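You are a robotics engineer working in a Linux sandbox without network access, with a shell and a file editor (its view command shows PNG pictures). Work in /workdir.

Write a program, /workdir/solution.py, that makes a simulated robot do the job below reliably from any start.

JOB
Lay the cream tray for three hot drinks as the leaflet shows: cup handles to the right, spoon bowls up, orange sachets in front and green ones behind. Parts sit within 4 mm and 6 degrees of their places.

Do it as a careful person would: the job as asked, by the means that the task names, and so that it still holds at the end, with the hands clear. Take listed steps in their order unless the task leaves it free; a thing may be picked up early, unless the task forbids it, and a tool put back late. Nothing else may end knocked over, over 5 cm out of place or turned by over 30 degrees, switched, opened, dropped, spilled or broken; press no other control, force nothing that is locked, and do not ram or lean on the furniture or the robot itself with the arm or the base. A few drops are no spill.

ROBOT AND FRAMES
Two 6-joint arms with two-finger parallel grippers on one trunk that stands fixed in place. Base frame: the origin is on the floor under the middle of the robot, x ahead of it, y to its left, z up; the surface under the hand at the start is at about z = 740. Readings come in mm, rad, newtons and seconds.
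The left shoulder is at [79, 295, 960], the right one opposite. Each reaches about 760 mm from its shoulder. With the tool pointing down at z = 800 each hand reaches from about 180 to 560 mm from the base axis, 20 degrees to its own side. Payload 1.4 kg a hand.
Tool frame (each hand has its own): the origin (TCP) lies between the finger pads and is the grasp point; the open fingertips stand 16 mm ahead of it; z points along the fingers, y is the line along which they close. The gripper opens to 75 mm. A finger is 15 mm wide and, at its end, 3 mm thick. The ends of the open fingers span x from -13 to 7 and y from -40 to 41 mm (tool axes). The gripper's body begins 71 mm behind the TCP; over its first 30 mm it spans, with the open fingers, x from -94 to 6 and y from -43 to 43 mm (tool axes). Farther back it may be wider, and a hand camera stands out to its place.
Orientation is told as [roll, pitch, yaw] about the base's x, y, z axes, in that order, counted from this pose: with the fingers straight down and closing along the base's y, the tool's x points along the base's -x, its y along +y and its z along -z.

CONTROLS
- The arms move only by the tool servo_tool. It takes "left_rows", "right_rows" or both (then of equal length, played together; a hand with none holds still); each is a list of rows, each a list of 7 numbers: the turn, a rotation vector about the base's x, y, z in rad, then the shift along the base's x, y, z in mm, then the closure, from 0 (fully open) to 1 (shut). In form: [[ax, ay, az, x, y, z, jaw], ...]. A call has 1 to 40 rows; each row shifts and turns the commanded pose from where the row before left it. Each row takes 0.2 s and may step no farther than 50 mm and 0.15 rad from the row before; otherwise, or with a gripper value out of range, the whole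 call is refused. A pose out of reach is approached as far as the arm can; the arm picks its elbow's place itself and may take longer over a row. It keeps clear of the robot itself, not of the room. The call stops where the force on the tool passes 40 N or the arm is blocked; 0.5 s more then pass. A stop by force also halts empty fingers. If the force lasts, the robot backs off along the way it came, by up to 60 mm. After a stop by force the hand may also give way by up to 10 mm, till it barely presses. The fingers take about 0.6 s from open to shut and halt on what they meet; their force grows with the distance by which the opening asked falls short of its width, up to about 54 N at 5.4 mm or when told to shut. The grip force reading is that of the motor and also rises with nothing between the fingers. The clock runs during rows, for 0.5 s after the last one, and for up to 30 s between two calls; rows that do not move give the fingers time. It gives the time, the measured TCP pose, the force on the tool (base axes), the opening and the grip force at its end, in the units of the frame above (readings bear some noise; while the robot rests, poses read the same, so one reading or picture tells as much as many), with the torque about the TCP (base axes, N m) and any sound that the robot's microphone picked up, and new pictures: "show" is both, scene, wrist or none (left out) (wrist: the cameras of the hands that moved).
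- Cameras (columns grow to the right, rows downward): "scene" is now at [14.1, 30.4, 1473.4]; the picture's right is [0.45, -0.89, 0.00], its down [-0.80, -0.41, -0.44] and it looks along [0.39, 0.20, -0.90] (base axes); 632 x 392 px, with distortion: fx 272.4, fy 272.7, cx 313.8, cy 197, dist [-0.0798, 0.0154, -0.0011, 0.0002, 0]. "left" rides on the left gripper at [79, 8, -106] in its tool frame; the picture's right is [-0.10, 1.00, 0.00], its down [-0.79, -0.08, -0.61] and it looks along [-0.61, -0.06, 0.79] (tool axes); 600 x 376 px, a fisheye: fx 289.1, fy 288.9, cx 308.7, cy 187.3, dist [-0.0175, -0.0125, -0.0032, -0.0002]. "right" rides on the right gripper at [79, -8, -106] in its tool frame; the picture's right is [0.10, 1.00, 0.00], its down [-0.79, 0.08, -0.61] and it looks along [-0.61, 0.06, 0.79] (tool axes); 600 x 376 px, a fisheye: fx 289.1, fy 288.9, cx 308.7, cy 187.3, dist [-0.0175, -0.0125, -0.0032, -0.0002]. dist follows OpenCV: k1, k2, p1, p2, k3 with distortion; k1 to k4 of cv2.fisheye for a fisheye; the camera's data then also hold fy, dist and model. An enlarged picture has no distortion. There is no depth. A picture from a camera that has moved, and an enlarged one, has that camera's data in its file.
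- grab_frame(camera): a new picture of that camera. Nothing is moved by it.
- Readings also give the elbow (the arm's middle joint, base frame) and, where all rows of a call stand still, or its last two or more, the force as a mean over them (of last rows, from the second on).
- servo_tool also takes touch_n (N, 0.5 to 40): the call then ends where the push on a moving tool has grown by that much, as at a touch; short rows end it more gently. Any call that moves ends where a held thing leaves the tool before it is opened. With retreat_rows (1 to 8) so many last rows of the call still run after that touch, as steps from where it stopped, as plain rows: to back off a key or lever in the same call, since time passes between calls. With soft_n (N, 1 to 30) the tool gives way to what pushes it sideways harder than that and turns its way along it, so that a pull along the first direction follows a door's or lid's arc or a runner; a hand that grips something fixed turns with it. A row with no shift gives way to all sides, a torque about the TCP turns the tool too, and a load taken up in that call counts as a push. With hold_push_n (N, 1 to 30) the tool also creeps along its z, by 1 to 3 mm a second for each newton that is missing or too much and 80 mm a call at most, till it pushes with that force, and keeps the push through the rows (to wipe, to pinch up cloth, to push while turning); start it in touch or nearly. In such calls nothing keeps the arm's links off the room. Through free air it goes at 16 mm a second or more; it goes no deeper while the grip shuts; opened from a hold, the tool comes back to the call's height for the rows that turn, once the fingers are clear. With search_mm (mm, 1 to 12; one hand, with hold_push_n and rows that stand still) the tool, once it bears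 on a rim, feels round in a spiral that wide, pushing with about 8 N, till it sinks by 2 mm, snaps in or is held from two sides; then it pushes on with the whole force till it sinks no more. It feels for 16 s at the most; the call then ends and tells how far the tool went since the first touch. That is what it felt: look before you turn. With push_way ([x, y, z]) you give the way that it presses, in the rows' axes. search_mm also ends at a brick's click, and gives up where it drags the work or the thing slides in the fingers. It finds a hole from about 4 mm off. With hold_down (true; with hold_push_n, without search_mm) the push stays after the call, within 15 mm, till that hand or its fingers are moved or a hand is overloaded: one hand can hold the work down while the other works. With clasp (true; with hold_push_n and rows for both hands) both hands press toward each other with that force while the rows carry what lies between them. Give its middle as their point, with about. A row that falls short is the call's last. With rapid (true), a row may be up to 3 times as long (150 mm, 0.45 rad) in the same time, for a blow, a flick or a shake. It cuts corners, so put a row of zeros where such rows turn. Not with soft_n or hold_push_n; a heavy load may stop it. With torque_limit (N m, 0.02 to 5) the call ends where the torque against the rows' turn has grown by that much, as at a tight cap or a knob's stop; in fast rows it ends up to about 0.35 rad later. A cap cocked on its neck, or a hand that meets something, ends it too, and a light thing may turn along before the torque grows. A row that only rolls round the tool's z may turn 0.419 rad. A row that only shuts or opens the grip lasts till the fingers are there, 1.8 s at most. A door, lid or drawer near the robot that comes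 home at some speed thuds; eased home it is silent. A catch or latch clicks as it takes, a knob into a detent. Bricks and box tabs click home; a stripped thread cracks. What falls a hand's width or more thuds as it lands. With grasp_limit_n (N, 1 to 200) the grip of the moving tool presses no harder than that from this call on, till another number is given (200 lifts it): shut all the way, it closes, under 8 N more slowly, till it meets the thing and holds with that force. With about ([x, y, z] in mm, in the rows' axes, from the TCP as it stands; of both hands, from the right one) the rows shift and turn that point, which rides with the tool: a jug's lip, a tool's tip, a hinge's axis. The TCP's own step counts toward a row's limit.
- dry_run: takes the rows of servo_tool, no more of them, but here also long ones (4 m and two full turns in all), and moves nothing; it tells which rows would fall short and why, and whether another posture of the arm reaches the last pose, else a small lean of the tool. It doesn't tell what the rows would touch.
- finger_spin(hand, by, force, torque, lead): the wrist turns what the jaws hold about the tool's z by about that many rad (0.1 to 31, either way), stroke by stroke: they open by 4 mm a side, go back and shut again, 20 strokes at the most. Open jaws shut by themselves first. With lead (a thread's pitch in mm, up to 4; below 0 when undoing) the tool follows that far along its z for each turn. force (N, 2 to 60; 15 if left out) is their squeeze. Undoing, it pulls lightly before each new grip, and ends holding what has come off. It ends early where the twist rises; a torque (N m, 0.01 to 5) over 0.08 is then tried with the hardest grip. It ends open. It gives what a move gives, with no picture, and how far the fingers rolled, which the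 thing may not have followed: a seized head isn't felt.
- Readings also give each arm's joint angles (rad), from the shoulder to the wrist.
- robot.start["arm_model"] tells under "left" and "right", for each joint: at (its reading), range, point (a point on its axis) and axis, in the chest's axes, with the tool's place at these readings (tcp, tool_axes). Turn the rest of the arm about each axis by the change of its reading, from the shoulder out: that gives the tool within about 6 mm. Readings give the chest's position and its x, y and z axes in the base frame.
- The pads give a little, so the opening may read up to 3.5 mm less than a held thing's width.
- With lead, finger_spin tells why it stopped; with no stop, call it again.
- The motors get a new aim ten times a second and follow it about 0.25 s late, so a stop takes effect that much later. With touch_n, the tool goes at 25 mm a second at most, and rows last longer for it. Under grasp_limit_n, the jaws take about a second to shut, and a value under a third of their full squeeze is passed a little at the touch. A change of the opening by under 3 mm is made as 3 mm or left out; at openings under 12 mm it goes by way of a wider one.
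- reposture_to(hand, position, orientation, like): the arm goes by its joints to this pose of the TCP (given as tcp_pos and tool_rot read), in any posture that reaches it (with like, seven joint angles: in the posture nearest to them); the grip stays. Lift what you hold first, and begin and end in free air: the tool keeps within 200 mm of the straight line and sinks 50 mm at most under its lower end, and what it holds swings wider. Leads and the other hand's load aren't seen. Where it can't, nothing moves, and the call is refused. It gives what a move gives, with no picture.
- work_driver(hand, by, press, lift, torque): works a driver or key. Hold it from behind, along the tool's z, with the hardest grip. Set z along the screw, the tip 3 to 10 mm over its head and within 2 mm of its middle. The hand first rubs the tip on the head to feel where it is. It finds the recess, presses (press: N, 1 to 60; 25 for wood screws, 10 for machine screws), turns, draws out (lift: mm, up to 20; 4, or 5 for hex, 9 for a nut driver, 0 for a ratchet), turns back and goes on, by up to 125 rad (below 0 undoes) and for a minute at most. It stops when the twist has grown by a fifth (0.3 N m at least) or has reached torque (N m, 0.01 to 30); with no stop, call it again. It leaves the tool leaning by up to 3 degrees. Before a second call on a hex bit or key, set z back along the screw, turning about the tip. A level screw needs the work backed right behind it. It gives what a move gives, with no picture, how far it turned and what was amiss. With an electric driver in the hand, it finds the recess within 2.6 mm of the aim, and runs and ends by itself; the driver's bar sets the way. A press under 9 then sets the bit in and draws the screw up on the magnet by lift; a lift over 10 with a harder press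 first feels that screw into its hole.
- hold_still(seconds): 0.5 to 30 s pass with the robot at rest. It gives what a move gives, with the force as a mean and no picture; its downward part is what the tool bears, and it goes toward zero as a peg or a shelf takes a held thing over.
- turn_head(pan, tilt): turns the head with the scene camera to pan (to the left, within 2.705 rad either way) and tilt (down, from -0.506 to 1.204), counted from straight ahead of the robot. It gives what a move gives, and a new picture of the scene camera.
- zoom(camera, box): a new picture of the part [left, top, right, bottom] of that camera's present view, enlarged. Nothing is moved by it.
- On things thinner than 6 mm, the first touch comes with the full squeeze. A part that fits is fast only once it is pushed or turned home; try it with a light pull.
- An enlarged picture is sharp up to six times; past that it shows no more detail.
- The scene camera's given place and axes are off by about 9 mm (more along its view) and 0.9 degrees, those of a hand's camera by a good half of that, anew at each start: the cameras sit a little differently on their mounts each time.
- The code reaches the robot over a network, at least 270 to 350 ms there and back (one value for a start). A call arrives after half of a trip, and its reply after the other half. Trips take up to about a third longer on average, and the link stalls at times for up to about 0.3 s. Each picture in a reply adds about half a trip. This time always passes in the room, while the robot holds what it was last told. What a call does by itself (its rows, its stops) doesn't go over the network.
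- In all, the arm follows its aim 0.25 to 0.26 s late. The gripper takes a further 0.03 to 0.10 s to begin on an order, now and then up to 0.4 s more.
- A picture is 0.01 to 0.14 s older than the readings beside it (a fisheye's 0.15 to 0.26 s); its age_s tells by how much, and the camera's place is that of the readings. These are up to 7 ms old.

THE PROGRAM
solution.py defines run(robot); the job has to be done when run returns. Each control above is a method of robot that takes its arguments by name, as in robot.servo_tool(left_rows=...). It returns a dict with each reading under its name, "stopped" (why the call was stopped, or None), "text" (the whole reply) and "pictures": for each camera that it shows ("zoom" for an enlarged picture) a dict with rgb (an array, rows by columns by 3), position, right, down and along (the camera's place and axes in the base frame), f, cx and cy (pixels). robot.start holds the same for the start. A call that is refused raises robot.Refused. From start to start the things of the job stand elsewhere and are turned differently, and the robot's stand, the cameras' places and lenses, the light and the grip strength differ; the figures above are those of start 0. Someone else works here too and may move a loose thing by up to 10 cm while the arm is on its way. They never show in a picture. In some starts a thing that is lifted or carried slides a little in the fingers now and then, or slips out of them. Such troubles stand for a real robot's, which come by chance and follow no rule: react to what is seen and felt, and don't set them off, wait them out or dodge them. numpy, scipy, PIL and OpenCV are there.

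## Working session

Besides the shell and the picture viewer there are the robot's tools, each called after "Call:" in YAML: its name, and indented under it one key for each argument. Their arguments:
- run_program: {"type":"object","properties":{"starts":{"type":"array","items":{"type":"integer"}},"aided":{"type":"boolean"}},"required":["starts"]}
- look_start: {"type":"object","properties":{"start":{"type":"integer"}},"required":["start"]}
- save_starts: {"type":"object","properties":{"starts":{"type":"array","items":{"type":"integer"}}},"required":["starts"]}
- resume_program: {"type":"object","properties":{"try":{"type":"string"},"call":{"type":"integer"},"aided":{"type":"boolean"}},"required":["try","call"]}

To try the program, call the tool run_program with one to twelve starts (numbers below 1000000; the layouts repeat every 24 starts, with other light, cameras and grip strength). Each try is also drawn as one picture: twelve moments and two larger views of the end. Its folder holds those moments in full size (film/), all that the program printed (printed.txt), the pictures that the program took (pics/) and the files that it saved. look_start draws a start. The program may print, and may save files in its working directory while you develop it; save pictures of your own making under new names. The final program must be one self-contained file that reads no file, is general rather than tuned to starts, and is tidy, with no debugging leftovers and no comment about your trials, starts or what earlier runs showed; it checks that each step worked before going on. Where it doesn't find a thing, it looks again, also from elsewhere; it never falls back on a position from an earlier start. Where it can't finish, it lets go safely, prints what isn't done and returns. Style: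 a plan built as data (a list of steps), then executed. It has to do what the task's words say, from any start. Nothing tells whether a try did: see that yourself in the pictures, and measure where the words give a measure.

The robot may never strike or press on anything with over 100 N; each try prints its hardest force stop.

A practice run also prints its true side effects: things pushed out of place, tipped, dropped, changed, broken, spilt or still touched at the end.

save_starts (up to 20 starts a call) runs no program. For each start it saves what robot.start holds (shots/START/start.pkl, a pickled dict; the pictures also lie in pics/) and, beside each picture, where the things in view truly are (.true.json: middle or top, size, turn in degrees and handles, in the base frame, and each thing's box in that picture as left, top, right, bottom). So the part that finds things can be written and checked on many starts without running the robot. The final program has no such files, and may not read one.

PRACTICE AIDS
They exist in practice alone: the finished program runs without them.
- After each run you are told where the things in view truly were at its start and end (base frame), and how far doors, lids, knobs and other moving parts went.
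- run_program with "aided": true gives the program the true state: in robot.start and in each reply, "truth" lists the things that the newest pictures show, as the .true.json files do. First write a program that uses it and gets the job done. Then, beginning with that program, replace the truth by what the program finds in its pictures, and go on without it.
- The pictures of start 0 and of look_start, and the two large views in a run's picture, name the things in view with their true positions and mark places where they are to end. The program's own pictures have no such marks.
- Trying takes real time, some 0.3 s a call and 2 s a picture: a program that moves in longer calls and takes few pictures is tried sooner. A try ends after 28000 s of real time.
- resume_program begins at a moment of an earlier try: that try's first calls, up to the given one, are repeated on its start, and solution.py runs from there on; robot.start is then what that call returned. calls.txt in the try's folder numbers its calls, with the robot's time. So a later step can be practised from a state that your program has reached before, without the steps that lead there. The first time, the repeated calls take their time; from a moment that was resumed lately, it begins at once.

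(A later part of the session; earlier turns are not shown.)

```bash
cd /workdir; cat src/e_world.py
```

```text
# ------------------------------------------------------------------ what the robot knows of its table

WORK_AREA = np.array([[180.0, -580.0], [820.0, 880.0]])
PLATE_FRONT, PLATE_TOP = 163.5, 860.0      # the plate that carries the arms
HEAD_POSES = ((0.3, 1.0), (0.1, 0.9), (0.6, 0.9))      # pan and tilt
NOWHERE = shift(z=-3000)
HEAD_CAMERA_SPREAD = (9, 9, 12, 1, 1, 1)
STEADY = (1e-3,) * 6
FOUND, FOUND_LEVEL = (10, 10, 4, 8, 8, 8), (8, 8, 0.3, 0.1, 0.1, 5)
TRAY_DRIFT = (0.5, 0.5, 1e-3, 1e-3, 1e-3, 0.15)
SEEN_FROM_AFAR = (2.5, 2.5, 2.0, 1.0, 1.0, 2.0)
SLIDING = np.array([1, 0, 1, 0, 1, 0])      # the ways in which a thing can slide between the fingers
SEEN_WELL, SEEN_IN_PART, BORNE_OUT = 25, 18, 0.5
CREAM = np.array([1.0, 0.98, 0.88])


def spread(deviations):
    return np.diag(np.square(deviations, dtype=float))


def shaded(points, eye, spheres):
    """Which of the points lie behind one of the spheres; those round the eye itself do not count."""
    ranges = np.linalg.norm(points - eye, axis=1, keepdims=True)
    centres, radii = spheres[:, :3] - eye, spheres[:, 3]
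    distances = np.linalg.norm(centres, axis=1)
    ahead = (points - eye) / ranges @ centres.T
    crossed = (distances ** 2 - ahead ** 2 < radii ** 2) & (ahead > 0) & (ahead < ranges + radii)
    return crossed[:, distances > radii + 15].any(1)


@dataclass(eq=False)
class Thing:
    """A thing whose pose is kept in the frame of its support, so that it moves along with that."""
    name: str
    shape: Shape
    colour: int = ANY
    local: np.ndarray = None
    covariance: np.ndarray = None
    support: "Thing" = None
    last: np.ndarray = None     # its pose when it was lost

    @property
    def lost(self):
        return self.pose[2, 3] < 0

    @property
    def lift(self):
        """How far it has to be lifted to be clear of all that stands round it."""
        return max(self.shape.lift, self.support.shape.wall if self.support else 0)

    @property
    def frame(self):
        return self.support.pose if self.support else np.eye(4)

    @property
    def pose(self):
        return self.frame @ self.local

    @pose.setter
    def pose(self, T):
        self.local = inverse(self.frame) @ T

    @property
    def level(self):
        return self.support.level + 1 if self.support else 0

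    @property
    def solids(self):
        return [solid.moved(self.pose) for solid in self.shape.solids]

    @property
    def middle(self):
        return apply(self.pose, self.shape.middle)

    def put(self, T, deviations, support=None):
        self.support, self.covariance = support, spread(deviations)
        self.pose = T

    def lose(self):
        self.last = self.pose
        self.put(NOWHERE, FOUND)

    def seen(self, T, covariance, doubt=STEADY):
        """Take in a fitted pose; a round thing keeps its turn."""
        if not self.shape.period:
            T = T @ turn(Z, yaw_of(self.pose) - yaw_of(T))
        self.pose, self.covariance = T, covariance + spread(self.shape.drift) + spread(doubt)
        if not self.shape.flat and tilt_of(T) < 3.0:
            self.pose = upright(*self.middle - self.shape.middle, yaw_of(T))
            keep = np.array([1, 1, 1, 0.3, 0.3, 1])
            self.covariance = self.covariance * np.outer(keep, keep)


class World:
    """The things on the table, placed in the frame of the head camera, and the ways to look at them."""

    def __init__(self, robot, arms):
        self.robot, self.arms, self.things = robot, arms, []
        self.scene = self.tray = None
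        self.plate = block(0, 0, PLATE_FRONT + 3, 440, 800, PLATE_TOP + 3)
        self.whites = {}

    def other(self, arm):
        return self.arms[arm is self.arms[0]]

    def load(self, thing):
        """The thing, if there is one, and all that stands on it."""
        return [thing, *(other for other in self.things if other.support is thing)] if thing else []

    def solids(self, but=()):
        return [self.plate] + [solid for thing in self.things if thing not in but for solid in thing.solids]

    def hidden(self, view, points, thing=None):
        """Which of the points lie behind another thing or behind the robot."""
        eye = view.pose[:3, 3]
        hidden = np.zeros(len(points), bool)
        for solid in self.solids(but=[thing]):
            hidden |= solid.hides(points, eye, 0.3)
        for arm in self.arms:
            own = arm is view.arm
            hidden |= shaded(points, eye, arm.spheres(view.pose @ inverse(arm.mount) if own else None) + [0, 0, 0, 2 - own])
        return hidden

    def outline(self, view, thing):
        edges = thing.shape.edges(apply(inverse(thing.pose), view.pose[:3, 3]), thing.colour)
        edges = edges[view.shows(view.pixels(apply(thing.pose, edges.at)))]
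        return edges[~self.hidden(view, apply(thing.pose, edges.at), thing)]

    def fit(self, views, things, reaches, landmarks=(), camera=spread(STEADY), start=None):
        """Fit the first view's camera, with this covariance, and the things to the pictures; landmarks stay put.

        A thing in the hand that took the first view moves with the camera, and within the fingers.
        """
        eye, origin, arm = views[0], views[0].pose, views[0].arm
        poses, frames = [thing.pose for thing in things], [inverse(thing.frame) for thing in things]

        def assume(x):
            eye.pose = nudged(origin, x[:6])
            for thing, T, frame, delta in zip(things, poses, frames, x[6:].reshape(-1, 6)):
                if arm and thing is arm.held:
                    thing.local = eye.pose @ inverse(arm.mount) @ nudged(np.eye(4), delta) @ arm.first_grip
                else:
                    thing.local = frame @ nudged(T, delta)
        prior = block_diag(camera, *[thing.covariance for thing in things])
        start = None if start is None else np.pad(start, (0, len(prior) - len(start)))
        return fit_edges(list(product(views, [*things, *landmarks])), self.outline, assume, prior, reaches, start)

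    def balance(self, view):
        """Learn from the tray's cream floor how white looks to this camera."""
        points = apply(self.tray.pose, [(x, y, TRAY.FLOOR) for x in range(-105, 20, 15) for y in range(-180, 181, 15)])
        points = points[view.shows(view.pixels(points)) & ~self.hidden(view, points, self.tray)]
        if len(points) > 20:
            white = np.median(view.sample(view.pixels(points)), axis=0) / CREAM
            overexposed = white[0] > 250
            self.whites[view.arm] = np.full(3, white.max()) if overexposed else white

    def colours(self, view, pixels):
        return view.sample(pixels) / self.whites.get(view.arm, 200.0)

    def colour_seen(self, view, thing):
        """How much of what lies just within the thing's outline has its colour."""
        edges = self.outline(view, thing)
        edges = edges[edges.kind == thing.colour].moved(thing.pose)
        if thing.colour == ANY or len(edges) < 5:
            return 1.0
        uv, normal = edge_pixels(view, edges)
        scale = view.focal[0] / norm(thing.middle - view.pose[:3, 3])
        return colour_share(self.colours(view, uv - normal * max(1.8 * scale, 1.5)), thing.colour)

    def zoom(self, point, radius, view=None):
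        """An enlarged picture round a point: of the head's camera, or of the one that has just taken this view."""
        view = view or self.scene
        half = min(radius / norm(point - view.pose[:3, 3]) * view.focal[0], view.height / 2)
        middle = np.clip(view.pixels(point), half, np.array([view.width, view.height]) - half)
        box = [float(v) for v in (*middle - half, *middle + half)]
        reply = self.robot.zoom(camera=view.arm.name if view.arm else "scene", box=box)
        return View(reply["pictures"]["zoom"], view.pose, view.arm)

    def close_up(self, thing):
        return self.zoom(thing.middle, max(1.15 * thing.shape.radius, 165))

    def overview(self):
        return [self.zoom(np.array([400.0, y, MAT]), 440) for y in (480, -150)]

    def open_ground(self, view, thing):
        """A picture that is 1 where nothing that is known stands in the way."""
        v, u = np.mgrid[:view.height:6, :view.width:6]
        rays = view.rays(np.c_[u.ravel(), v.ravel()]) @ view.pose[:3, :3].T
        points = view.pose[:3, 3] + rays * (MAT + 22 - view.pose[2, 3]) / np.minimum(rays[:, 2:], -0.05)
        free = ~self.hidden(view, points, thing).reshape(v.shape)
        return cv2.resize(free.astype(np.float32), (view.width, view.height))

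    def sightings(self, view, thing, area, rests):
        """Poses within the area at which the thing's outline would suit the picture, with their merits."""
        shape, ground, found = thing.shape, self.open_ground(view, thing), []
        distance = norm(view.pose[:3, 3] - [*np.mean(area, axis=0), MAT])
        step, cell = 4.0, 4.0 * np.clip(distance // 16, 12, 50)
        axis = np.arange(-cell / 2 - step, cell / 2 + step + 0.1, step)
        shifts = np.stack(np.meshgrid(axis, axis, [0]), -1).reshape(-1, 3)
        blur = round(float(np.clip(2.0 * view.focal[0] / distance, 1.2, 3.0)), 1)
        for x, y in product(*[np.arange(low + cell / 2, high + cell / 2, cell) for low, high in area.T]):
            if view.shows(view.pixels(shifts[::7] + [x, y, MAT])).mean() < 0.2:
                continue
            for rest in rests:
                T = shift(x, y, MAT) @ rest
                edges = shape.body(apply(inverse(T), view.pose[:3, 3]), thing.colour).thinned(shape.samples).moved(T)
                if not len(edges):
                    continue
                uv = view.pixels(edges.at[:, None] + shifts)
                shown = view.sample(uv, ground) * view.shows(uv)
                normal = edge_pixels(view, edges)[1]
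                merit = edge_merit(view, uv, normal, edges.kind, blur)
                merit = edges.weight @ (merit * shown) / np.maximum(edges.weight @ shown, 0.65 * edges.weight.sum())
                peaks = np.flatnonzero((maximum_filter(merit.reshape(len(axis), -1), 5).ravel() == merit) & (merit > 0.05))
                coloured = edges.kind == thing.colour
                if thing.colour != ANY and coloured.any() and len(peaks):
                    within = (uv[:, peaks] - 2 * blur * normal[:, None])[coloured].swapaxes(0, 1)
                    merit[peaks] *= 0.2 + np.minimum(colour_share(self.colours(view, within), thing.colour), 0.6)
                found += [(merit[i], view, pose(shifts[i]) @ T) for i in peaks]
        return found

    def face(self, view, thing):
        """Turn a round thing so that its handle or its tubes suit the picture."""
        trials = []
        for yaw in np.arange(0, thing.shape.period, 4.0):
            T = thing.pose @ turn(Z, yaw)
            marks = thing.shape.marks(apply(inverse(T), view.pose[:3, 3]), thing.colour)
            if marks is None:
                return
            if len(marks):
                uv, normal = edge_pixels(view, marks.moved(T))
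                merit = edge_merit(view, uv[:, None], normal, marks.kind, 1.2)[:, 0] * view.shows(uv)
                trials.append((merit.sum() / (len(marks) + 10), yaw))
        if trials:
            thing.pose = thing.pose @ turn(Z, max(trials)[1])

    def quality(self, view, thing, fit):
        return fit.support(thing) * min(1, fit.seen(thing) / SEEN_WELL, 2.5 * self.colour_seen(view, thing))

    def pin_down(self, view, thing):
        """Fit a thing whose pose is known only roughly, from several beginnings. Returns how good the best fit is."""
        rough, best = thing.pose, (0.0, thing.pose, thing.covariance)
        doubt = spread(FOUND if thing.shape.tips else FOUND_LEVEL)
        beginnings = [(0, 0, 0, 0, 0), (4, 0, 0, 0, 0), (-4, 0, 0, 0, 0), (0, 4, 0, 0, 0), (0, -4, 0, 0, 0)]
        if thing.shape.tips:
            beginnings += [(0, 0, 0, 11, 0), (0, 0, 0, -11, 0), (0, 0, 0, 0, 11), (0, 0, 0, 0, -11)]
        for delta in beginnings:
            thing.pose, thing.covariance = rough, doubt
            start = nudged(pose(thing.middle), [*delta, 0]) @ inverse(pose(thing.middle)) @ rough
            self.fit([view], [thing], WIDE[:3], start=np.r_[np.zeros(6), difference(start, rough)])
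            self.face(view, thing)
            fit = self.fit([view], [thing], WIDE[1:])
            merit = self.quality(view, thing, fit)
            if merit > best[0]:
                best = merit, thing.pose, fit.covariance[6:, 6:]
            if merit > 0.85:
                break
        thing.pose, thing.covariance = best[1:]
        return best[0]

    def candidates(self, thing, views, area, rests):
        """The few likeliest poses of the thing, each with the view that shows it."""
        thing.pose = NOWHERE
        others, chosen = self.solids(but=[thing]), []
        found = sorted((s for view in views for s in self.sightings(view, thing, area, rests)), key=lambda s: -s[0])
        for merit, view, T in found:
            core = apply(T, thing.shape.middle)
            if len(chosen) == 4 or merit < 0.6 * found[0][0] and chosen:
                break
            if all(solid.distance(core) > 0 for solid in others) and all(norm(core - c) > 25 for c, _, _ in chosen):
                chosen.append((core, view, T))
        return [candidate[1:] for candidate in chosen]

    def search(self, thing, views, area=WORK_AREA, least=BORNE_OUT):
        """Look for a lost thing all over the area. Returns whether it was found with at least this quality."""
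        best = least, NOWHERE, thing.covariance
        for view, T in (c for rests in thing.shape.rests for c in self.candidates(thing, views, area, rests)):
            thing.pose = T
            quality = self.pin_down(view if view.arm else self.close_up(thing), thing)
            note("sighting", thing.name, T[:3, 3], 0, round(quality, 2))
            best = max(best, (quality, thing.pose, thing.covariance), key=lambda b: b[0])
            if quality > 0.7:
                break
        thing.pose = best[1]
        if not thing.lost:
            thing.seen(best[1], best[2], SEEN_FROM_AFAR if thing.shape.tips else np.multiply(SEEN_FROM_AFAR, [1, 1, 1, .1, .1, .3]))
        return not thing.lost

    def search_at(self, thing, places, least):
        """Look for a lost thing at these places. Returns whether it was found with at least this quality."""
        best = least, NOWHERE, None
        for place in places:
            T = place.nearest(thing.last)
            thing.put(T, (3, 3, 0.5, 3, 3, 8), place.support)
            view = self.close_up(thing)
            self.face(view, thing)
            quality = self.quality(view, thing, self.fit([view], [thing], WIDE))
            note("  sought at", thing.name, T[:3, 3], quality)
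            best = max(best, (quality, thing.pose, place.support), key=lambda b: b[0])
        thing.put(best[1], SEEN_FROM_AFAR, best[2])
        return not thing.lost

    def agreement(self, views, thing):
        """How well the head's pictures bear out the pose that the thing is believed to have; 1 if they do not show it."""
        view, before = max(views, key=lambda view: len(self.outline(view, thing))), (thing.local, thing.covariance)
        thing.covariance = spread((2, 2, 1, 1, 1, 2) if thing.shape.tips else (1, 1, 0.3, 0.1, 0.1, 0.3))
        fit = self.fit([view], [thing], NEAR)
        thing.local, thing.covariance = before
        note("doubt", thing.name, fit.support(thing), fit.seen(thing))
        return fit.support(thing) if fit.seen(thing) >= SEEN_WELL else 1.0

    def measure(self, thing):
        """Fit a thing that stands in its place, and what stands on it, to a close picture of the head camera."""
        view = self.zoom(thing.middle, 125)
        for each in self.load(thing):
            before, attempts = (each.local, each.covariance), []
            for wobble in [np.eye(4), *each.shape.wobbles]:
                each.local, each.covariance = before[0] @ wobble, spread(each.shape.settling)
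                fit = self.fit([view], [each], WIDE[1:])
                attempts.append((fit.support(each) - 2.5 * bool(attempts) / max(fit.seen(each), 1), fit, each.pose))
            _, fit, T = max(attempts, key=lambda attempt: attempt[0])
            each.local, each.covariance = before
            if fit.seen(each) >= SEEN_IN_PART and fit.support(each) > BORNE_OUT:
                each.seen(T, fit.covariance[6:, 6:])
            note("measure", each, fit, attempts)
        record(self, view, [], self.load(thing), [each.pose for each in self.load(thing)])

    def find_tray(self):
        """Find the tray, and by it the true pose of the head camera."""
        tray = Thing("tray", TRAY)
        for pan, tilt in HEAD_POSES:
            self.scene = View(self.robot.turn_head(pan=pan, tilt=tilt)["pictures"]["scene"])
            views = self.overview()
            for _, T in (c for rests in TRAY.rests for c in self.candidates(tray, views, WORK_AREA, rests)):
                tray.put(T, (30, 30, 0.1, 0.02, 0.02, 4))
                view = self.close_up(tray)
                fit = self.fit([view], [tray], VERY_WIDE + WIDE, camera=spread(HEAD_CAMERA_SPREAD))
                if fit.support(tray) > 0.6:
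                    self.scene.pose, self.tray = view.pose, tray
                    tray.covariance = spread(TRAY_DRIFT)
                    self.things.append(tray)
                    self.balance(view)
                    return
        raise Trouble("the tray is not in view")

    def find_plate(self):
        """The robot's plate hides the front of the table. Its edge is the first change outward from its plain top."""
        view = self.zoom(np.array([PLATE_FRONT, 0, PLATE_TOP]), 260)
        x, y = np.meshgrid(np.arange(-36.0, 36), np.arange(-200.0, 201, 8))
        colours = view.sample(view.pixels(np.stack([x + PLATE_FRONT, y, np.full_like(x, PLATE_TOP)], -1)))
        colours = cv2.blur(colours, (1, 3))
        change = edge_strength(colours[:, :-4], colours[:, 4:], np.full(len(y), ANY))
        slope, offset = siegelslopes(x[0, 3 + (change > 0.045).argmax(1)], y[:, 0])
        self.plate = self.plate.moved(upright(offset, 0, 0, -slope / DEG))
        note("plate", offset, -slope / DEG)

    def expect(self, name, shape, colour):
        """A thing that is yet to be found."""
        self.things.append(Thing(name, shape, colour, self.tray.pose))
        self.things[-1].lose()
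        return self.things[-1]

    def add(self, name, shape, support, local):
        thing = Thing(name, shape, ANY, local, spread((1.5, 1.5, 0.2, 0.5, 1.5, 1.5)), support)
        self.things.append(thing)
        return thing

    def find_sachets(self, box):
        """Read the colour that stands in each slot of the supply box."""
        box.shape = BOX
        sachets = [self.add("sachet", SACHET, box, shift(x, y, BOX.FLOOR)) for x, y in slot_places(0, 0)]
        view = self.close_up(box)
        band = np.array([(-3, y, z) for y in np.linspace(-25, 25, 11) for z in (72, 75, 78)])
        for sachet in sachets:
            seen = self.colours(view, view.pixels(apply(sachet.pose, band)))
            colour = max(("orange", "purple", "green"), key=lambda name: colour_share(seen, COLOURS[name]))
            sachet.name, sachet.colour = colour + " sachet", COLOURS[colour]
            note(colour, colour_share(seen, sachet.colour))
        self.fit([view], [box, *sachets], WIDE[1:])

    def find_spoons(self, stand):
        spoons = [self.add("spoon", SPOON, stand, shift(x, 0, STAND.FLOOR)) for x in STAND.HOLES]
        self.fit([self.close_up(stand)], [stand, *spoons], WIDE[1:])

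    def hand_view(self, arm):
        picture = arm.play_rows([], show="wrist")["pictures"][arm.name]
        return View(picture, arm.tool @ arm.mount, arm)

    def look_at_fingers(self, view):
        """Learn how the camera sits on the hand. Returns whether the picture shows that."""
        arm = view.arm
        fingers, mount = Thing("fingers", Fingers(arm.width), local=np.eye(4)), arm.mount
        edges, fits = fingers.shape.body(None, ANY), []

        def assume(x):
            view.pose = nudged(mount, x)
        for depth in (0, 6, -6, 12, -12, 18, -18, 24, -24):
            start = np.r_[depth * mount[:3, 2], 0, 0, 0]
            assume(start)
            start[:3] -= 0.42 * mount[:3, :2] @ best_shift(view, edges, 36)
            fits.append(fit_edges([(view, fingers)], lambda *_: edges, assume, arm.covariance[MOUNT, MOUNT], WIDE, start))
            if fits[-1].support(fingers) > 0.85:
                break
        fit = max(fits, key=lambda fit: fit.support(fingers))
        note("fingers", fit.x, len(fits), fit.support(fingers))
        if fit.support(fingers) > 0.7:
            arm.learn(np.eye(len(arm.errors))[MOUNT], fit.x, fit.covariance)
        view.pose = arm.tool @ arm.mount
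        return fit.support(fingers) > 0.7

    def look(self, arm, things=(), helpers=(), extra=(), view=None):
        """Fit the hand, these things and what it holds to a picture of its camera and any of the head's.

        Helpers are fitted too but need not show. Returns the things that the pictures do not bear out; unless there
        are none, nothing is learnt.
        """
        view, tray = view or self.hand_view(arm), self.tray
        things = [*things, *([arm.held] if arm.held else [])]
        loose = [*things, *helpers, tray]
        camera, jacobian = arm.camera_belief()
        doubt = jacobian @ arm.covariance @ jacobian.T
        before, attempts = [(thing.local, thing.covariance) for thing in loose], []
        for boldly in (False, True):
            view.pose, start = camera, np.zeros(6 + 6 * len(loose))
            tray.covariance = spread(TRAY_DRIFT if extra else STEADY)
            if arm.held:
                arm.held.covariance = spread(arm.held.shape.play)
                start[6 * len(things):6 * len(things) + 6] = difference(arm.grip @ inverse(arm.first_grip), np.eye(4))
            if boldly:
                self.guess_shifts([view, *extra], things, start)
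            fit = self.fit([view, *extra], loose, VERY_WIDE if boldly else WIDE, camera=doubt, start=start)
            supports = {thing: fit.support(thing) for thing in (*things, tray) if fit.seen(thing) >= (200 if thing is tray else 10)}
            known = list(supports.values()) or [0]
            attempts.append((np.mean(known) - 0.05 * boldly, fit, supports, view.pose, [thing.pose for thing in loose]))
            for thing, state in zip(loose, before):
                thing.local, thing.covariance = state
            if min(known) > 0.65:
                break
        _, fit, supports, view.pose, poses = max(attempts, key=lambda attempt: attempt[0])
        note("look", arm, fit, things, len(attempts))
        record(self, view, extra, loose, poses)
        missed = [thing for thing, support in supports.items() if support < 0.42]
        if missed:
            return missed
        for i, (thing, T) in sorted(enumerate(zip(loose, poses), 1), key=lambda entry: entry[1][0].level):
            part = slice(6 * i, 6 * i + 6)
            if thing is arm.held:
                arm.grip = arm.mount @ inverse(view.pose) @ T
                if extra or norm(fit.x[part] / thing.shape.play) > 3:
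                    arm.first_grip = nudged(np.eye(4), fit.x[part] * (SLIDING if thing.shape.flat else 1)) @ arm.first_grip
            elif thing in supports or fit.support(thing) > BORNE_OUT:
                thing.seen(T, fit.covariance[part, part])
        arm.learn(jacobian, fit.x[:6], fit.covariance[:6, :6])
        return []

    def guess_shifts(self, views, things, start):
        """Where a fit from the believed poses fails, begin it from the best shift of each outline in the pictures."""
        arm, moves = views[0].arm, {}
        for i, thing in sorted(enumerate([self.tray, *things]), key=lambda entry: entry[1].level):
            view, edges = max(((view, self.outline(view, thing)) for view in views[:None if i else 1]), key=lambda v: len(v[1]))
            if len(edges) < (10 if i else 80):
                continue
            edges = edges.moved(thing.pose)
            middle, centre = view.pixels(edges.at).mean(0), edges.at.mean(0)
            seen, expected = view.rays([middle + best_shift(view, edges, 22 if i else 40), middle]) @ view.pose[:3, :3].T
            seen = rotvec_matrix(start[3:6] * DEG * (view is views[0])) @ seen
            move = norm(centre - view.pose[:3, 3]) * (seen - expected) - moves.get(thing.support, 0)
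            if i == 0:
                start[3:6] = np.cross(seen, expected) / DEG
            elif thing is arm.held:
                start[6 * i:6 * i + 3] += move @ arm.tool[:3, :3] * SLIDING[:3]
                thing.covariance = spread(thing.shape.play * (1 + 3 * SLIDING if thing.shape.flat else np.full(6, 3)))
            elif thing.shape.flat and thing.support:
                start[6 * i + 3:6 * i + 6] = np.clip(np.cross(Z, move) / max(centre[2] - thing.pose[2, 3], 40) / DEG, -8, 8)
                thing.covariance = thing.covariance + 4 * spread(thing.shape.settling)
            else:
                start[6 * i:6 * i + 3] = moves[thing] = move
                thing.covariance = thing.covariance + spread((6, 6, 2, 3, 3, 4) if thing.shape.tips else (6, 6, 0, 0, 0, 2))
```

```bash
cd /workdir; cat src/b_arm.py; cat dev/tail.py
```

```text
# ------------------------------------------------------------------ arm kinematics

DOWN = pose(rotation=np.diag([-1.0, 1.0, -1.0]))
# The joints' ranges for commands, and the narrower ones for plans.
# The elbow is kept bent: near its straight pose, friction reads as a large force.
RANGES = np.array([[-2.5, 2.5], [-1.5, 2.04], [0.48, 3.03], [-1.525, 1.525], [0.2, 2.94], [-2.045, 2.045]])
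LIMITS = RANGES + np.outer([0.1, 0.05, 0.08, 0.025, 0.1, 0.035], [1, -1])
UPPER_ARM, FOREARM, FOREARM_BEND, WRIST_LINK = 264.0, np.hypot(60, 245), np.arctan2(60, 245), 74.0
WRIST_IN_TOOL = np.array([-44.0, 0.0, -166.3])

LINK_MASSES = ((1, (80, 0, 1090), 1.2), (2, (50, 0, 1350), 1.0), (3, (0, 0, 1520), 0.45), (4, (20, -10, 1543), 0.4),
               (5, (25, -80, 1543), 0.7))
ARM_SPHERES = {0: [(70, 0, 930, 55)],
               1: [(80, 0, z, 48) for z in range(970, 1230, 42)],
               2: [(70, 0, 1240, 52), (25, 0, 1280, 45)] + [(20, 0, z, 40) for z in range(1315, 1480, 38)],
               3: [(-5, 0, 1505, 36), (-35, 0, 1543, 38)],
               4: [(20, 0, 1543, 38)]}


def hand_spheres(width, side):
    """Spheres (x, y, z, radius) that fill the gripper and its camera, in the tool frame."""
    balls = []
    for z, back, thickness in ((14, -6, 3), (9, -10, 4), (3, -15, 5.2), (-4, -21, 6.2), (-12, -29, 7.6), (-21, -37, 11),
                               (-31, -46, 15), (-42, -62, 20), (-56, -92, 23.5)):
        r = thickness / 2
        for x in np.linspace(back + r, 6.3 - r, int(np.ceil((6.3 - back) / max(5, thickness))) + (z < -25)):
            balls += [(x, s * (width / 2 + r), z, r) for s in (1, -1)]
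    balls += [(x, y, -76, 15) for x in np.linspace(-82, -7, 5) for y in np.linspace(-29, 29, 4)]
    balls += [(-44, 0, z, 31) for z in (-103, -130)] + [(-82, 0, -98, 16)]
    balls += [(x, 0, -119, 11) for x in range(-5, 70, 16)] + [(83, 8 * side, -119, 24)]
    return np.array(balls, float)


def moved_spheres(T, spheres):
    centres = apply(T, spheres[:, :3])
    return np.concatenate([centres, np.broadcast_to(spheres[:, 3:], centres[..., :1].shape)], -1)


class Chain:
    """Forward and closed-form inverse kinematics of one arm; side is 1 for the left one, -1 for the right."""

    def __init__(self, side):
        self.side = side
        self.points = np.array([[60, 0, 919], [80, 0, 960], [80, 0, 1224], [20, 0, 1469], [20, 0, 1543],
                                [20, 0, 1543]]) + 300.0 * side * Y
        self.axes = np.array([-side * Z, Y, Y, Y, -side * X, Y])
        self.generators = [np.cross(np.eye(3), axis) for axis in self.axes]
        self.rest = pose((64, 133.7 * side, 1543), np.array([X, -side * Z, side * Y]))

    def links(self, q):
        """The motion of each link from its place at zero angles, for angles (..., 6)."""
        T, moves = np.eye(4), []
        for i, (point, K) in enumerate(zip(self.points, self.generators)):
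            angle = np.asarray(q)[..., i, None, None]
            R = np.eye(3) + np.sin(angle) * K + (1 - np.cos(angle)) * (K @ K)
            T = T @ pose(point - R @ point, R)
            moves.append(T)
        return moves

    def tool(self, q):
        return self.links(q)[-1] @ self.rest

    def spheres(self, q):
        """Spheres (x, y, z, radius) that fill the arm up to the wrist."""
        moves = self.links(q)
        return np.concatenate([moved_spheres(moves[link], np.array(balls, float) + [0, 300 * self.side, 0, 0])
                               for link, balls in ARM_SPHERES.items()], -2)

    def weight_torques(self, q):
        moves, torques = self.links(q), np.zeros(np.shape(q))
        for link, centre, mass in LINK_MASSES:
            at = apply(moves[link], np.multiply(centre, [1, self.side, 1]) + 300 * self.side * Y)
            for j in range(1, link + 1):
                lever, axis = (at - apply(moves[j], self.points[j])) / 1000, moves[j][..., :3, :3] @ self.axes[j]
                torques[..., j] += 9.81 * mass * (axis[..., 1] * lever[..., 0] - axis[..., 0] * lever[..., 1])
        return torques

    def joints(self, T):
        """Joint angles for tool poses (..., 4, 4); for one out of reach, those that come nearest."""
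        R, s = T[..., :3, :3], self.side
        wrist = T[..., :3, 3] + R @ WRIST_IN_TOOL - [60, 300 * s, 960]
        heading = np.arctan2(wrist[..., 1], wrist[..., 0])
        out = np.stack([np.cos(heading), np.sin(heading), 0 * heading], -1)
        across = np.cross(Z, out)
        z = R[..., 2]
        z_out = (z * out).sum(-1)
        pitch = np.arctan2(z_out, z[..., 2]) % (2 * np.pi)
        yaw = np.arctan2(np.hypot(z_out, z[..., 2]), -s * (z * across).sum(-1))
        r = (wrist * out).sum(-1) - 20 - WRIST_LINK * np.sin(pitch)
        h = wrist[..., 2] - WRIST_LINK * np.cos(pitch)
        span = np.hypot(r, h)
        cosine = (span ** 2 - UPPER_ARM ** 2 - FOREARM ** 2) / (2 * UPPER_ARM * FOREARM)
        bend = np.arccos(np.clip(cosine, -1, np.cos(RANGES[2, 0] - FOREARM_BEND)))
        shoulder = np.arctan2(r, h) - np.arctan2(FOREARM * np.sin(bend), UPPER_ARM + FOREARM * np.cos(bend))
        elbow = bend + FOREARM_BEND
        x0 = np.cos(pitch)[..., None] * out - np.sin(pitch)[..., None] * Z
        roll = -s * np.arctan2((R[..., 0] * np.cross(z, x0)).sum(-1), (R[..., 0] * x0).sum(-1))
        return np.stack([-s * heading, shoulder, elbow, pitch - shoulder - elbow, yaw, roll], -1)


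# The readings come from the motors. What lies between them and the true hand is estimated from the hand camera:
# joint offsets, place of the arm's base, camera mount, sag under weight, backlash, and a rest that fades with motion.
OFFSET, BASE, MOUNT, SAG, BACKLASH, REST = (slice(6 * i, 6 * i + 6) for i in range(6))
ERROR_MEAN = np.r_[np.zeros(18), 0, 0.02, 0.09, 0.35, 0.3, 0, -.09, -.05, 0, -.05, -.11, -.12, np.zeros(6)]
REST_SPREAD = np.array([0.7, 0.7, 0.6, 0.12, 0.12, 0.14])
ERROR_SPREAD = np.r_[1.0, 1.2, 1.2, 2.5, 2.0, 2.5, 12, 12, 5, 0.6, 0.7, 0.8, 5, 5, 5, 0.2, 0.15, 0.2,
                     1e-3, 0.05, 0.08, 0.25, 0.4, 0.1, np.full(6, 0.04), REST_SPREAD]
FULL_OPENING = 75.0
PARKED = {"left": np.array([-1.7, .25, 1.55, 1.34, 1.57, 0]), "right": np.array([-1.2, .25, 1.55, 1.34, 1.57, 0])}


class Trouble(Exception):
    """Something did not go as planned."""


class NoWay(Trouble):
    """An arm cannot get to where it should."""


class Arm:
    """One arm: its readings, the estimate of where its hand truly is, and its motions."""

    def __init__(self, robot, name):
        self.robot, self.name = robot, name
        self.side = 1 if name == "left" else -1
        self.chain = Chain(self.side)
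        s = self.side
        self.drawn_mount = pose((79.5, 8 * s, -106), Rotation.from_matrix(
            np.array([[-.098 * s, .995, 0], [-.788, -.078 * s, -.611], [-.608, -.06 * s, .792]]).T).as_matrix())
        self.errors, self.covariance = ERROR_MEAN.copy(), np.diag(ERROR_SPREAD ** 2)
        self.q, self.play = None, np.zeros(6)
        self.held = self.held_width = self.grip = self.first_grip = None
        self.read(robot.start)
        self.command = self.reading.copy()
        self.closure = float(np.clip(1 - self.width / FULL_OPENING, 0, 1))

    def read(self, reply):
        name = self.name
        rotation = Rotation.from_euler("xyz", reply[name + "_tool_rot"]).as_matrix()
        self.reading = pose(reply[name + "_tcp_pos"], rotation) @ DOWN
        self.width = float(reply[name + "_grip_width"])
        self.force = np.array(reply[name + "_wrist_force"], float)
        q = np.delete(np.array(reply[name + "_joint angles"], float), 2)
        if self.q is not None:
            self.play = np.clip(self.play + (q - self.q) / 0.004, -1, 1)
            keep = np.ones(len(self.errors))
            keep[REST] = np.exp(-norm(q - self.q) / 0.6)
            self.errors *= keep
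            self.covariance *= np.outer(keep, keep)
            self.covariance[REST, REST] += np.diag((1 - keep[REST] ** 2) * REST_SPREAD ** 2)
        self.q = q
        self.update()

    def update(self):
        self.tool = self.true_pose(self.errors, self.chain.weight_torques(self.q))
        if self.held:
            self.held.pose = self.tool @ self.grip

    def base(self, errors):
        foot = shift(60, 300 * self.side, 960)
        return nudged(foot, errors[BASE]) @ inverse(foot)

    def bending(self, errors, torques):
        return DEG * (errors[OFFSET] + errors[SAG] * torques + errors[BACKLASH] * self.play)

    def true_pose(self, errors, torques):
        T = self.base(errors) @ self.chain.tool(self.q + self.bending(errors, torques))
        return nudged(T @ inverse(self.chain.tool(self.q)) @ self.reading, errors[REST])

    def angles(self, T):
        """The angles that the motors read when the tool truly is at these poses."""
        q = self.chain.joints(inverse(self.base(self.errors)) @ T)
        return q - self.bending(self.errors, self.chain.weight_torques(q))

    def tool_at(self, q):
        return self.base(self.errors) @ self.chain.tool(q + self.bending(self.errors, self.chain.weight_torques(q)))

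    @property
    def mount(self):
        return nudged(self.drawn_mount, self.errors[MOUNT])

    @property
    def parked(self):
        return norm(self.q - PARKED[self.name]) < 0.2

    def spheres(self, tool=None):
        """Spheres that fill the arm and the hand as they stand."""
        tool = self.tool if tool is None else tool
        return np.vstack([self.chain.spheres(self.chain.joints(tool)),
                          moved_spheres(tool, hand_spheres(self.width, self.side))])

    def as_read(self, target):
        """The pose that the motors read when the tool truly is at the target."""
        return self.chain.tool(self.angles(nudged(target, -self.errors[REST])))

    def camera_belief(self):
        """The camera's estimated pose, and how it depends on the error parameters."""
        torques = self.chain.weight_torques(self.q)

        def camera(e):
            return self.true_pose(e, torques) @ nudged(self.drawn_mount, e[MOUNT])
        C = camera(self.errors)
        steps = 0.01 * np.eye(len(self.errors))
        return C, np.array([difference(camera(self.errors + d), C) / 0.01 for d in steps]).T

    def learn(self, jacobian, mean, covariance):
        """Take in what a fit found about a quantity that depends on the error parameters as the jacobian tells."""
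        before = jacobian @ self.covariance @ jacobian.T
        gain = self.covariance @ jacobian.T @ np.linalg.inv(before)
        self.errors = self.errors + gain @ mean
        self.covariance = self.covariance - gain @ (before - covariance) @ gain.T
        self.update()

    def check_grip(self):
        """Fingers that have shut farther than the held thing allows have lost it."""
        if self.held and self.closure == 1 and self.width < self.held_width - max(1.7, self.held_width / 6):
            thing, self.held = self.held, None
            thing.lose()
            self.command = self.reading.copy()
            raise Trouble(f"the {thing.name} slipped from the {self.name} hand")

    def play_rows(self, commands, rest=1, **options):
        """Lead the commanded pose through these poses, one row each."""
        commands = list(commands)
        commands += [commands[-1] if commands else self.command] * rest
        for first in range(0, len(commands), 40):
            rows = []
            for T in commands[first:first + 40]:
                d = difference(T, self.command)
                rows.append([float(v) for v in (*d[3:] * DEG, *d[:3], self.closure)])
                self.command = T
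            reply = self.robot.servo_tool(**{self.name + "_rows": rows}, **options)
            self.read(reply)
            self.check_grip()
            short = [v for k, v in reply.items() if k.startswith(self.name + " hand") and isinstance(v, str)]
            if reply["stopped"] or short:
                self.command = self.reading.copy()
                raise Trouble(f"the {self.name} arm stopped: {reply['stopped'] or short[0]}")
        return reply

    def follow(self, poses, pace, rest=1, **options):
        """Lead the commanded pose along these poses at up to pace mm a row, easing in and out."""
        postures = np.clip(self.chain.joints(np.array([self.command, *poses])), *RANGES.T)
        poses = [self.command, *self.chain.tool(postures[1:])]
        gaps = [difference(b, a) for a, b in zip(poses, poses[1:])]
        turns = np.abs(np.diff(postures, axis=0)).max(1)
        lengths = [max(norm(d[:3]), 6 * norm(d[3:]), 200 * a, 1e-6) for d, a in zip(gaps, turns)]
        marks, speeds = np.r_[0, np.cumsum(lengths)], np.zeros(0)
        while speeds.sum() * pace < marks[-1]:
            rising = np.arange(len(speeds) + 1) + 1
            speeds = np.minimum(1, np.minimum(rising, rising[::-1]) / 3)
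        commands = []
        for s in np.cumsum(speeds) / speeds.sum() * marks[-1]:
            i = min(np.searchsorted(marks, s) - 1, len(gaps) - 1)
            commands.append(nudged(poses[i], gaps[i] * (s - marks[i]) / lengths[i]))
        self.play_rows(commands, rest, **options)

    def swing(self, postures):
        """Go through these angles of the motors, all joints together."""
        postures = [self.chain.joints(self.command), *postures]
        postures = np.vstack([np.linspace(a, b, 13)[1:] for a, b in zip(postures, postures[1:])])
        self.follow(self.chain.tool(postures), 24.0 if self.held else 36.0)

    def miss(self, target, point=(0, 0, 0)):
        """What this point of the tool still lacks of its place when the tool is at the target."""
        return difference(target @ shift(*point), self.tool @ shift(*point))

    def step(self, target, pace=10.0):
        """The soft joints trail their command: move and turn it on by what the tool still lacks of the target."""
        self.follow([nudged(self.command, difference(self.as_read(target), self.as_read(self.tool)))], pace)

    def creep(self, target, start, end, stride, point=(0, 0, 0), gain=(0.6, 0.6, 0.6)):
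        """Follow target(s) from start to end in short steps, each of which makes up for part of the point's miss.

        The turn is left alone: the wrist's joints stick and slip when they are told to make small moves.
        """
        marks = np.linspace(start, end, max(int(np.ceil(abs(end - start) / stride)), 1) + 1)
        for a, b in zip(marks, marks[1:]):
            move = difference(target(b), target(a)) + np.r_[gain * self.miss(target(a), point)[:3], 0, 0, 0]
            self.follow([nudged(self.command, move)], max(6.0, stride))

    def settle(self, target, point=(0, 0, 0), within=0.7):
        for _ in range(4):
            if norm(self.miss(target, point)[:3] * [1, 1, 0.5]) > within:
                self.creep(lambda _: target, 0, 0, 1, point)

    def open_to(self, width, rise=0.0):
        self.closure = float(np.clip(1 - width / FULL_OPENING, 0, 1))
        if abs(self.width - width) > 2:
            self.play_rows([self.command, shift(z=rise) @ self.command], 1)

    def squeeze(self, newtons):
        self.closure = 1.0
        self.play_rows([], 5, grasp_limit_n=newtons)



import pickle, time, traceback, sys
np.set_printoptions(precision=1, suppress=True, linewidth=200, floatmode="fixed")
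REC, DEV = [], dict(log=sys.stdout, truth={}, calls=0, clock=0, doubts=[], out=[], job=None, forces=[])
def say(*w): print(*[round(x, 2) if isinstance(x, float) else x for x in w], file=DEV["log"])
def fmt(v): return " ".join("%.1f" % x for x in v)
def short(t): return t.name[0] + t.name.split()[-1][:3]
def true_local(thing):
    """true pose of the thing's box centre in the true tray frame: x y z yaw tilt"""
    T = DEV["truth"].get("list") or []
    tr = [x for x in T if "tray" in x["name"]]
    if not tr or not DEV["job"]: return ""
    F = inverse(upright(*tr[0]["centre"][:2], 749, tr[0]["yaw"] + 90)); mine = apply(inverse(DEV["job"].world.tray.pose), thing.middle)
    c = [x for x in T if thing.name in x["name"]]
    if not c: return ""
    x = min(c, key=lambda x: norm(apply(F, x["centre"]) - mine))
    return "TRUE " + fmt([*apply(F, x["centre"]), x["yaw"] - tr[0]["yaw"], x["tilt"]])
def believed(thing):
    T = inverse(DEV["job"].world.tray.pose) @ thing.pose
    return "mine " + fmt([*apply(T, thing.shape.middle), yaw_of(T), tilt_of(T)])
def note(*words):
    k = words[0]
    if k == "doubt":
        DEV["doubts"].append(words[1:]); return
    if DEV["doubts"]:
        say("doubts", *[f"{n[0]}{n.split()[-1][:3]} {q:.2f}/{s:.0f}" for n, q, s in DEV["doubts"] if q < 0.62]); DEV["doubts"].clear()
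    if k == "look":
        _, arm, fit, things, n = words
        say(f"L{len(REC)+1:03d}{'!'*(n-1)} c{DEV['calls']} cam[{fmt(fit.x[:6])}]", *[f"{short(t)} {fit.support(t):.2f}/{fit.seen(t):.0f} [{fmt(d)}]" for t, d in zip(things, fit.x[6:].reshape(-1, 6))],
            *[f"tray {fit.support(t):.2f}/{fit.seen(t):.0f}" for t in fit.tally if t.name == "tray"])
    elif k == "job": DEV["job"] = words[1]
    elif k == "end": dump(words[1], "end")
    elif k == "measure":
        _, t, fit, att = words; i = 1; say(f"measure L{len(REC)+1:03d}", t.name, f"{fit.support(t):.2f}/{fit.seen(t):.0f} #{[a[1] for a in att].index(fit)} {att[0][0]:.2f}", believed(t), true_local(t))
    elif k == "inspect":
        for t in [words[1], *words[2]]: say(f"inspect L{len(REC):03d}", t.name, *words[3:], believed(t), true_local(t))
    elif k == "collect":
        J = DEV["job"]; n = DEV["n"] = DEV.get("n", 0) + 1; dump(J, f"c{n:02d}")
        pickle.dump(dict(views=[dict({a: b for a, b in v.__dict__.items() if a not in ("arm", "gradients", "rgb")}, rgb=v.rgb.astype(np.uint8), arm=v.arm and v.arm.name) for v in words[2]],
                         truth=DEV["truth"].get("list"), width=J.arms[0].width), open(f"v{n:02d}.pkl", "wb")); say("collect", n)
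    elif k == "  turn":
        t = [t for t in DEV["job"].world.things if t.name == "holder"][0]; say(*words[:-1], believed(t), true_local(t))
    elif k == "placed":
        _, place, t = words; e = place.error(t); say("placed", t.name, "%.1f/%.1f" % e, believed(t), true_local(t)); DEV["out"].append("%s %.1f/%.1f" % (short(t), *e))
    elif k == "  lower":
        s = words[-1].support
        say(*words[:-1], *([believed(s), true_local(s)] if isinstance(s.shape, Holder) else []))
    elif k == "=====":
        if len(REC) and not DEV.get("surveyed"): DEV["surveyed"] = 1; dump(DEV["job"], "survey")
        say(*words, "call", DEV["calls"], "clock", DEV["clock"], "cpu", round(time.process_time()))
    elif k.startswith("TROUBLE"):
        tb = traceback.extract_tb(words[1].__traceback__)
        say(k, repr(words[1]), "call", DEV["calls"], *[f"{f.name}:{f.lineno}" for f in tb]); DEV["out"].append(f"<{words[1]}>")
    elif k not in ("sighting", "purple", "green", "orange") or DEV.get("surveyed"):
        say(*words)
        if k in ("MOVED", "FOUND"): DEV["out"].append(f"<{k} {words[1]} {words[2] if k == 'FOUND' else ''}>")
def record(world, view, extra, loose, poses):
    old = [t.local for t in loose]
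    for t, T in sorted(zip(loose, poses), key=lambda e: e[0].level): t.pose = T
    ims = []
    for v in [view, *extra]:
        im = np.ascontiguousarray((255 * (v.rgb[..., ::-1] / 255) ** .75).astype(np.uint8))
        im = cv2.resize(im, None, fx=1.5, fy=1.5, interpolation=cv2.INTER_CUBIC)
        for t in loose:
            e = world.outline(v, t)
            if len(e) == 0: continue
            uv, n = edge_pixels(v, e.moved(t.pose)); gap, st = find_edges(v, uv, n, e.kind, 1.5)
            for u, g, k in zip(uv, gap, st):
                cv2.circle(im, tuple(np.round(((u + .5) * 1.5 - .5) * 16).astype(int)), 16, (255, 0, 255) if abs(g) < 1 and k > .02 else (0, 255, 255), -1, cv2.LINE_AA, 4)
        ims.append(im)
    for t, T in zip(loose, old): t.local = T
    REC.append(0)
    for k, im in enumerate(ims): cv2.imwrite(f"look{len(REC):03d}{'abcd'[k]}.jpg", im, [cv2.IMWRITE_JPEG_QUALITY, 88])
def dump(job, name):
    W = job.world; np.save("forces.npy", np.array(DEV["forces"]))
    if W.scene is None: return
    pickle.dump(dict(things=[(t.name, type(t.shape).__name__, t.colour, t.pose, t.covariance) for t in W.things], scene=W.scene.pose, whites={(k.name if k else None): v for k, v in W.whites.items()},
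                     supports=[W.things.index(t.support) if t.support else None for t in W.things],
                     arms=[(a.errors, a.covariance, a.q) for a in W.arms]), open(name + ".pkl", "wb"))
class Spy:
    def __init__(self, robot): self.robot, self.start, self.Refused = robot, robot.start, robot.Refused
    def __getattr__(self, name):
        def call(**k):
            DEV["calls"] += 1
            r = getattr(self.robot, name)(**k)
            if r.get("truth") and any("tray" in x["name"] for x in r["truth"]): DEV["truth"]["list"] = r["truth"]
            DEV["clock"] = r.get("clock", DEV["clock"])
            for h in ("left", "right"):
                if name == "servo_tool" and h + "_rows" in k:
                    q = r[h + "_joint angles"]; DEV["forces"].append((DEV["calls"], h == "left", *q, *r[h + "_wrist_force"]))
            extra = [l for l in r.get("text", "").splitlines() if any(w in l.lower() for w in ("sound", "heard", "thud", "click"))]
            if extra: say("  SOUND", DEV["calls"], *extra)
            return r
        return call
```

```bash
cd /workdir; cat dev/ss.py; python3 dev/ss.py '034_start128' | cut -c1-220 | head -80
```

```text
import sys,glob,re,numpy as np
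# spoon story: per move: route, then for the moved spoon: placed(yaw err mine) / measured mine / true
N=np.array([[91.3,148.7,0],[62.8,132.2,-120],[62.8,165.2,120]]);E=[]
w=lambda a,p=360:(a+p/2)%p-p/2
for r in sorted(glob.glob('/workdir/runs/'+sys.argv[1])):
    out=[];cur=None
    for l in open(r+'/log.txt'):
        f=l.split()
        if l.startswith('route'): out.append(f"\n  {f[1][0]}{f[-3][0]}{f[-4]}{'S'*(f[-2]!='True')}{'H'*(f[-1]=='True')}") if f[1] in('spoon','holder') else 0;cur=None
        if l.startswith('  lead'): out.append(f'lead{float(f[1]):+.0f}')
        if l.startswith('TROUBLE'): out.append('<'+l[8:70].strip()+'>')
        if (l.startswith('placed') or l.startswith('measure')) and ('spoon' in l or 'holder' in l):
            m=np.array(l.split('mine')[1].split()[:5],float);t=np.array(l.split('TRUE')[1].split(),float) if 'TRUE' in l else m*np.nan
            if 'holder' in l:
                if l[0]=='m': out.append(f"H{w(m[3],120):+.0f}/{w(t[3],120):+.0f}")
                continue
            k=np.linalg.norm(N[:,:2]-m[:2],axis=1).argmin()
            if np.linalg.norm(N[k,:2]-m[:2])>15: continue
            if np.linalg.norm(t[:2]-m[:2])>8: t=t*np.nan
            if l[0]=='p': cur=k;out.append(f"{'BRL'[k]}:{w(m[3]-N[k,2]):+.0f}")
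            else:
                E.append((k,w(m[3]-t[3]),m[4]-t[4],*(m[:2]-t[:2])))
                if k==cur or len(sys.argv)>2: out.append(f"{'brl'[k]}[{np.linalg.norm(m[:2]-N[k,:2]):.1f}/{np.linalg.norm(t[:2]-N[k,:2]):.1f} y{w(m[3]-N[k,2]):+.0f}/{w(t[3]-N[k,2]):+.0f} t{m[4]:.0f}/{t[4]:.0f}]")
    print(r.split('_')[-1],*out)
E=np.array(E)
for k in range(3): e=E[E[:,0]==k][:,1:];print('BRL'[k],len(e),np.nanmean(e,0).round(1),np.nanstd(e,0).round(1))
start128 
  hl2.6 H+5/+5 
  sr14.6H B:+6 H+5/+5 b[4.8/4.6 y+7/+5 t2/2] 
  sr28.7SH <Trouble('the spoon slipped from the left hand') call 251 carry> 
  sr29.4SH R:-83 H+6/+5 r[3.5/3.2 y-84/-83 t0/0] 
  sl3.2 R:+8 H+6/+5 r[2.4/2.2 y+8/+7 t0/0] <again Trouble('the spoon cannot be found') call 440 attempt:24> <again Trouble('the spoon cannot be found') call 442 attempt:24> <again Trouble('the spoon cannot be found') cal
B 3 [ 1.9 -0.1 -0.1  0.4] [0.2 0.1 0.1 0.2]
R 2 [0.2 0.4 0.2 0. ] [1.1 0.  0.  0. ]
L 0 [nan nan nan nan] [nan nan nan nan]/workdir/dev/ss.py:26: RuntimeWarning: Mean of empty slice
  for k in range(3): e=E[E[:,0]==k][:,1:];print('BRL'[k],len(e),np.nanmean(e,0).round(1),np.nanstd(e,0).round(1))
numpy/lib/_nanfunctions_impl.py:2015: RuntimeWarning: Degrees of freedom <= 0 for slice.
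  var = nanvar(a, axis=axis, dtype=dtype, out=out, ddof=ddof,
```

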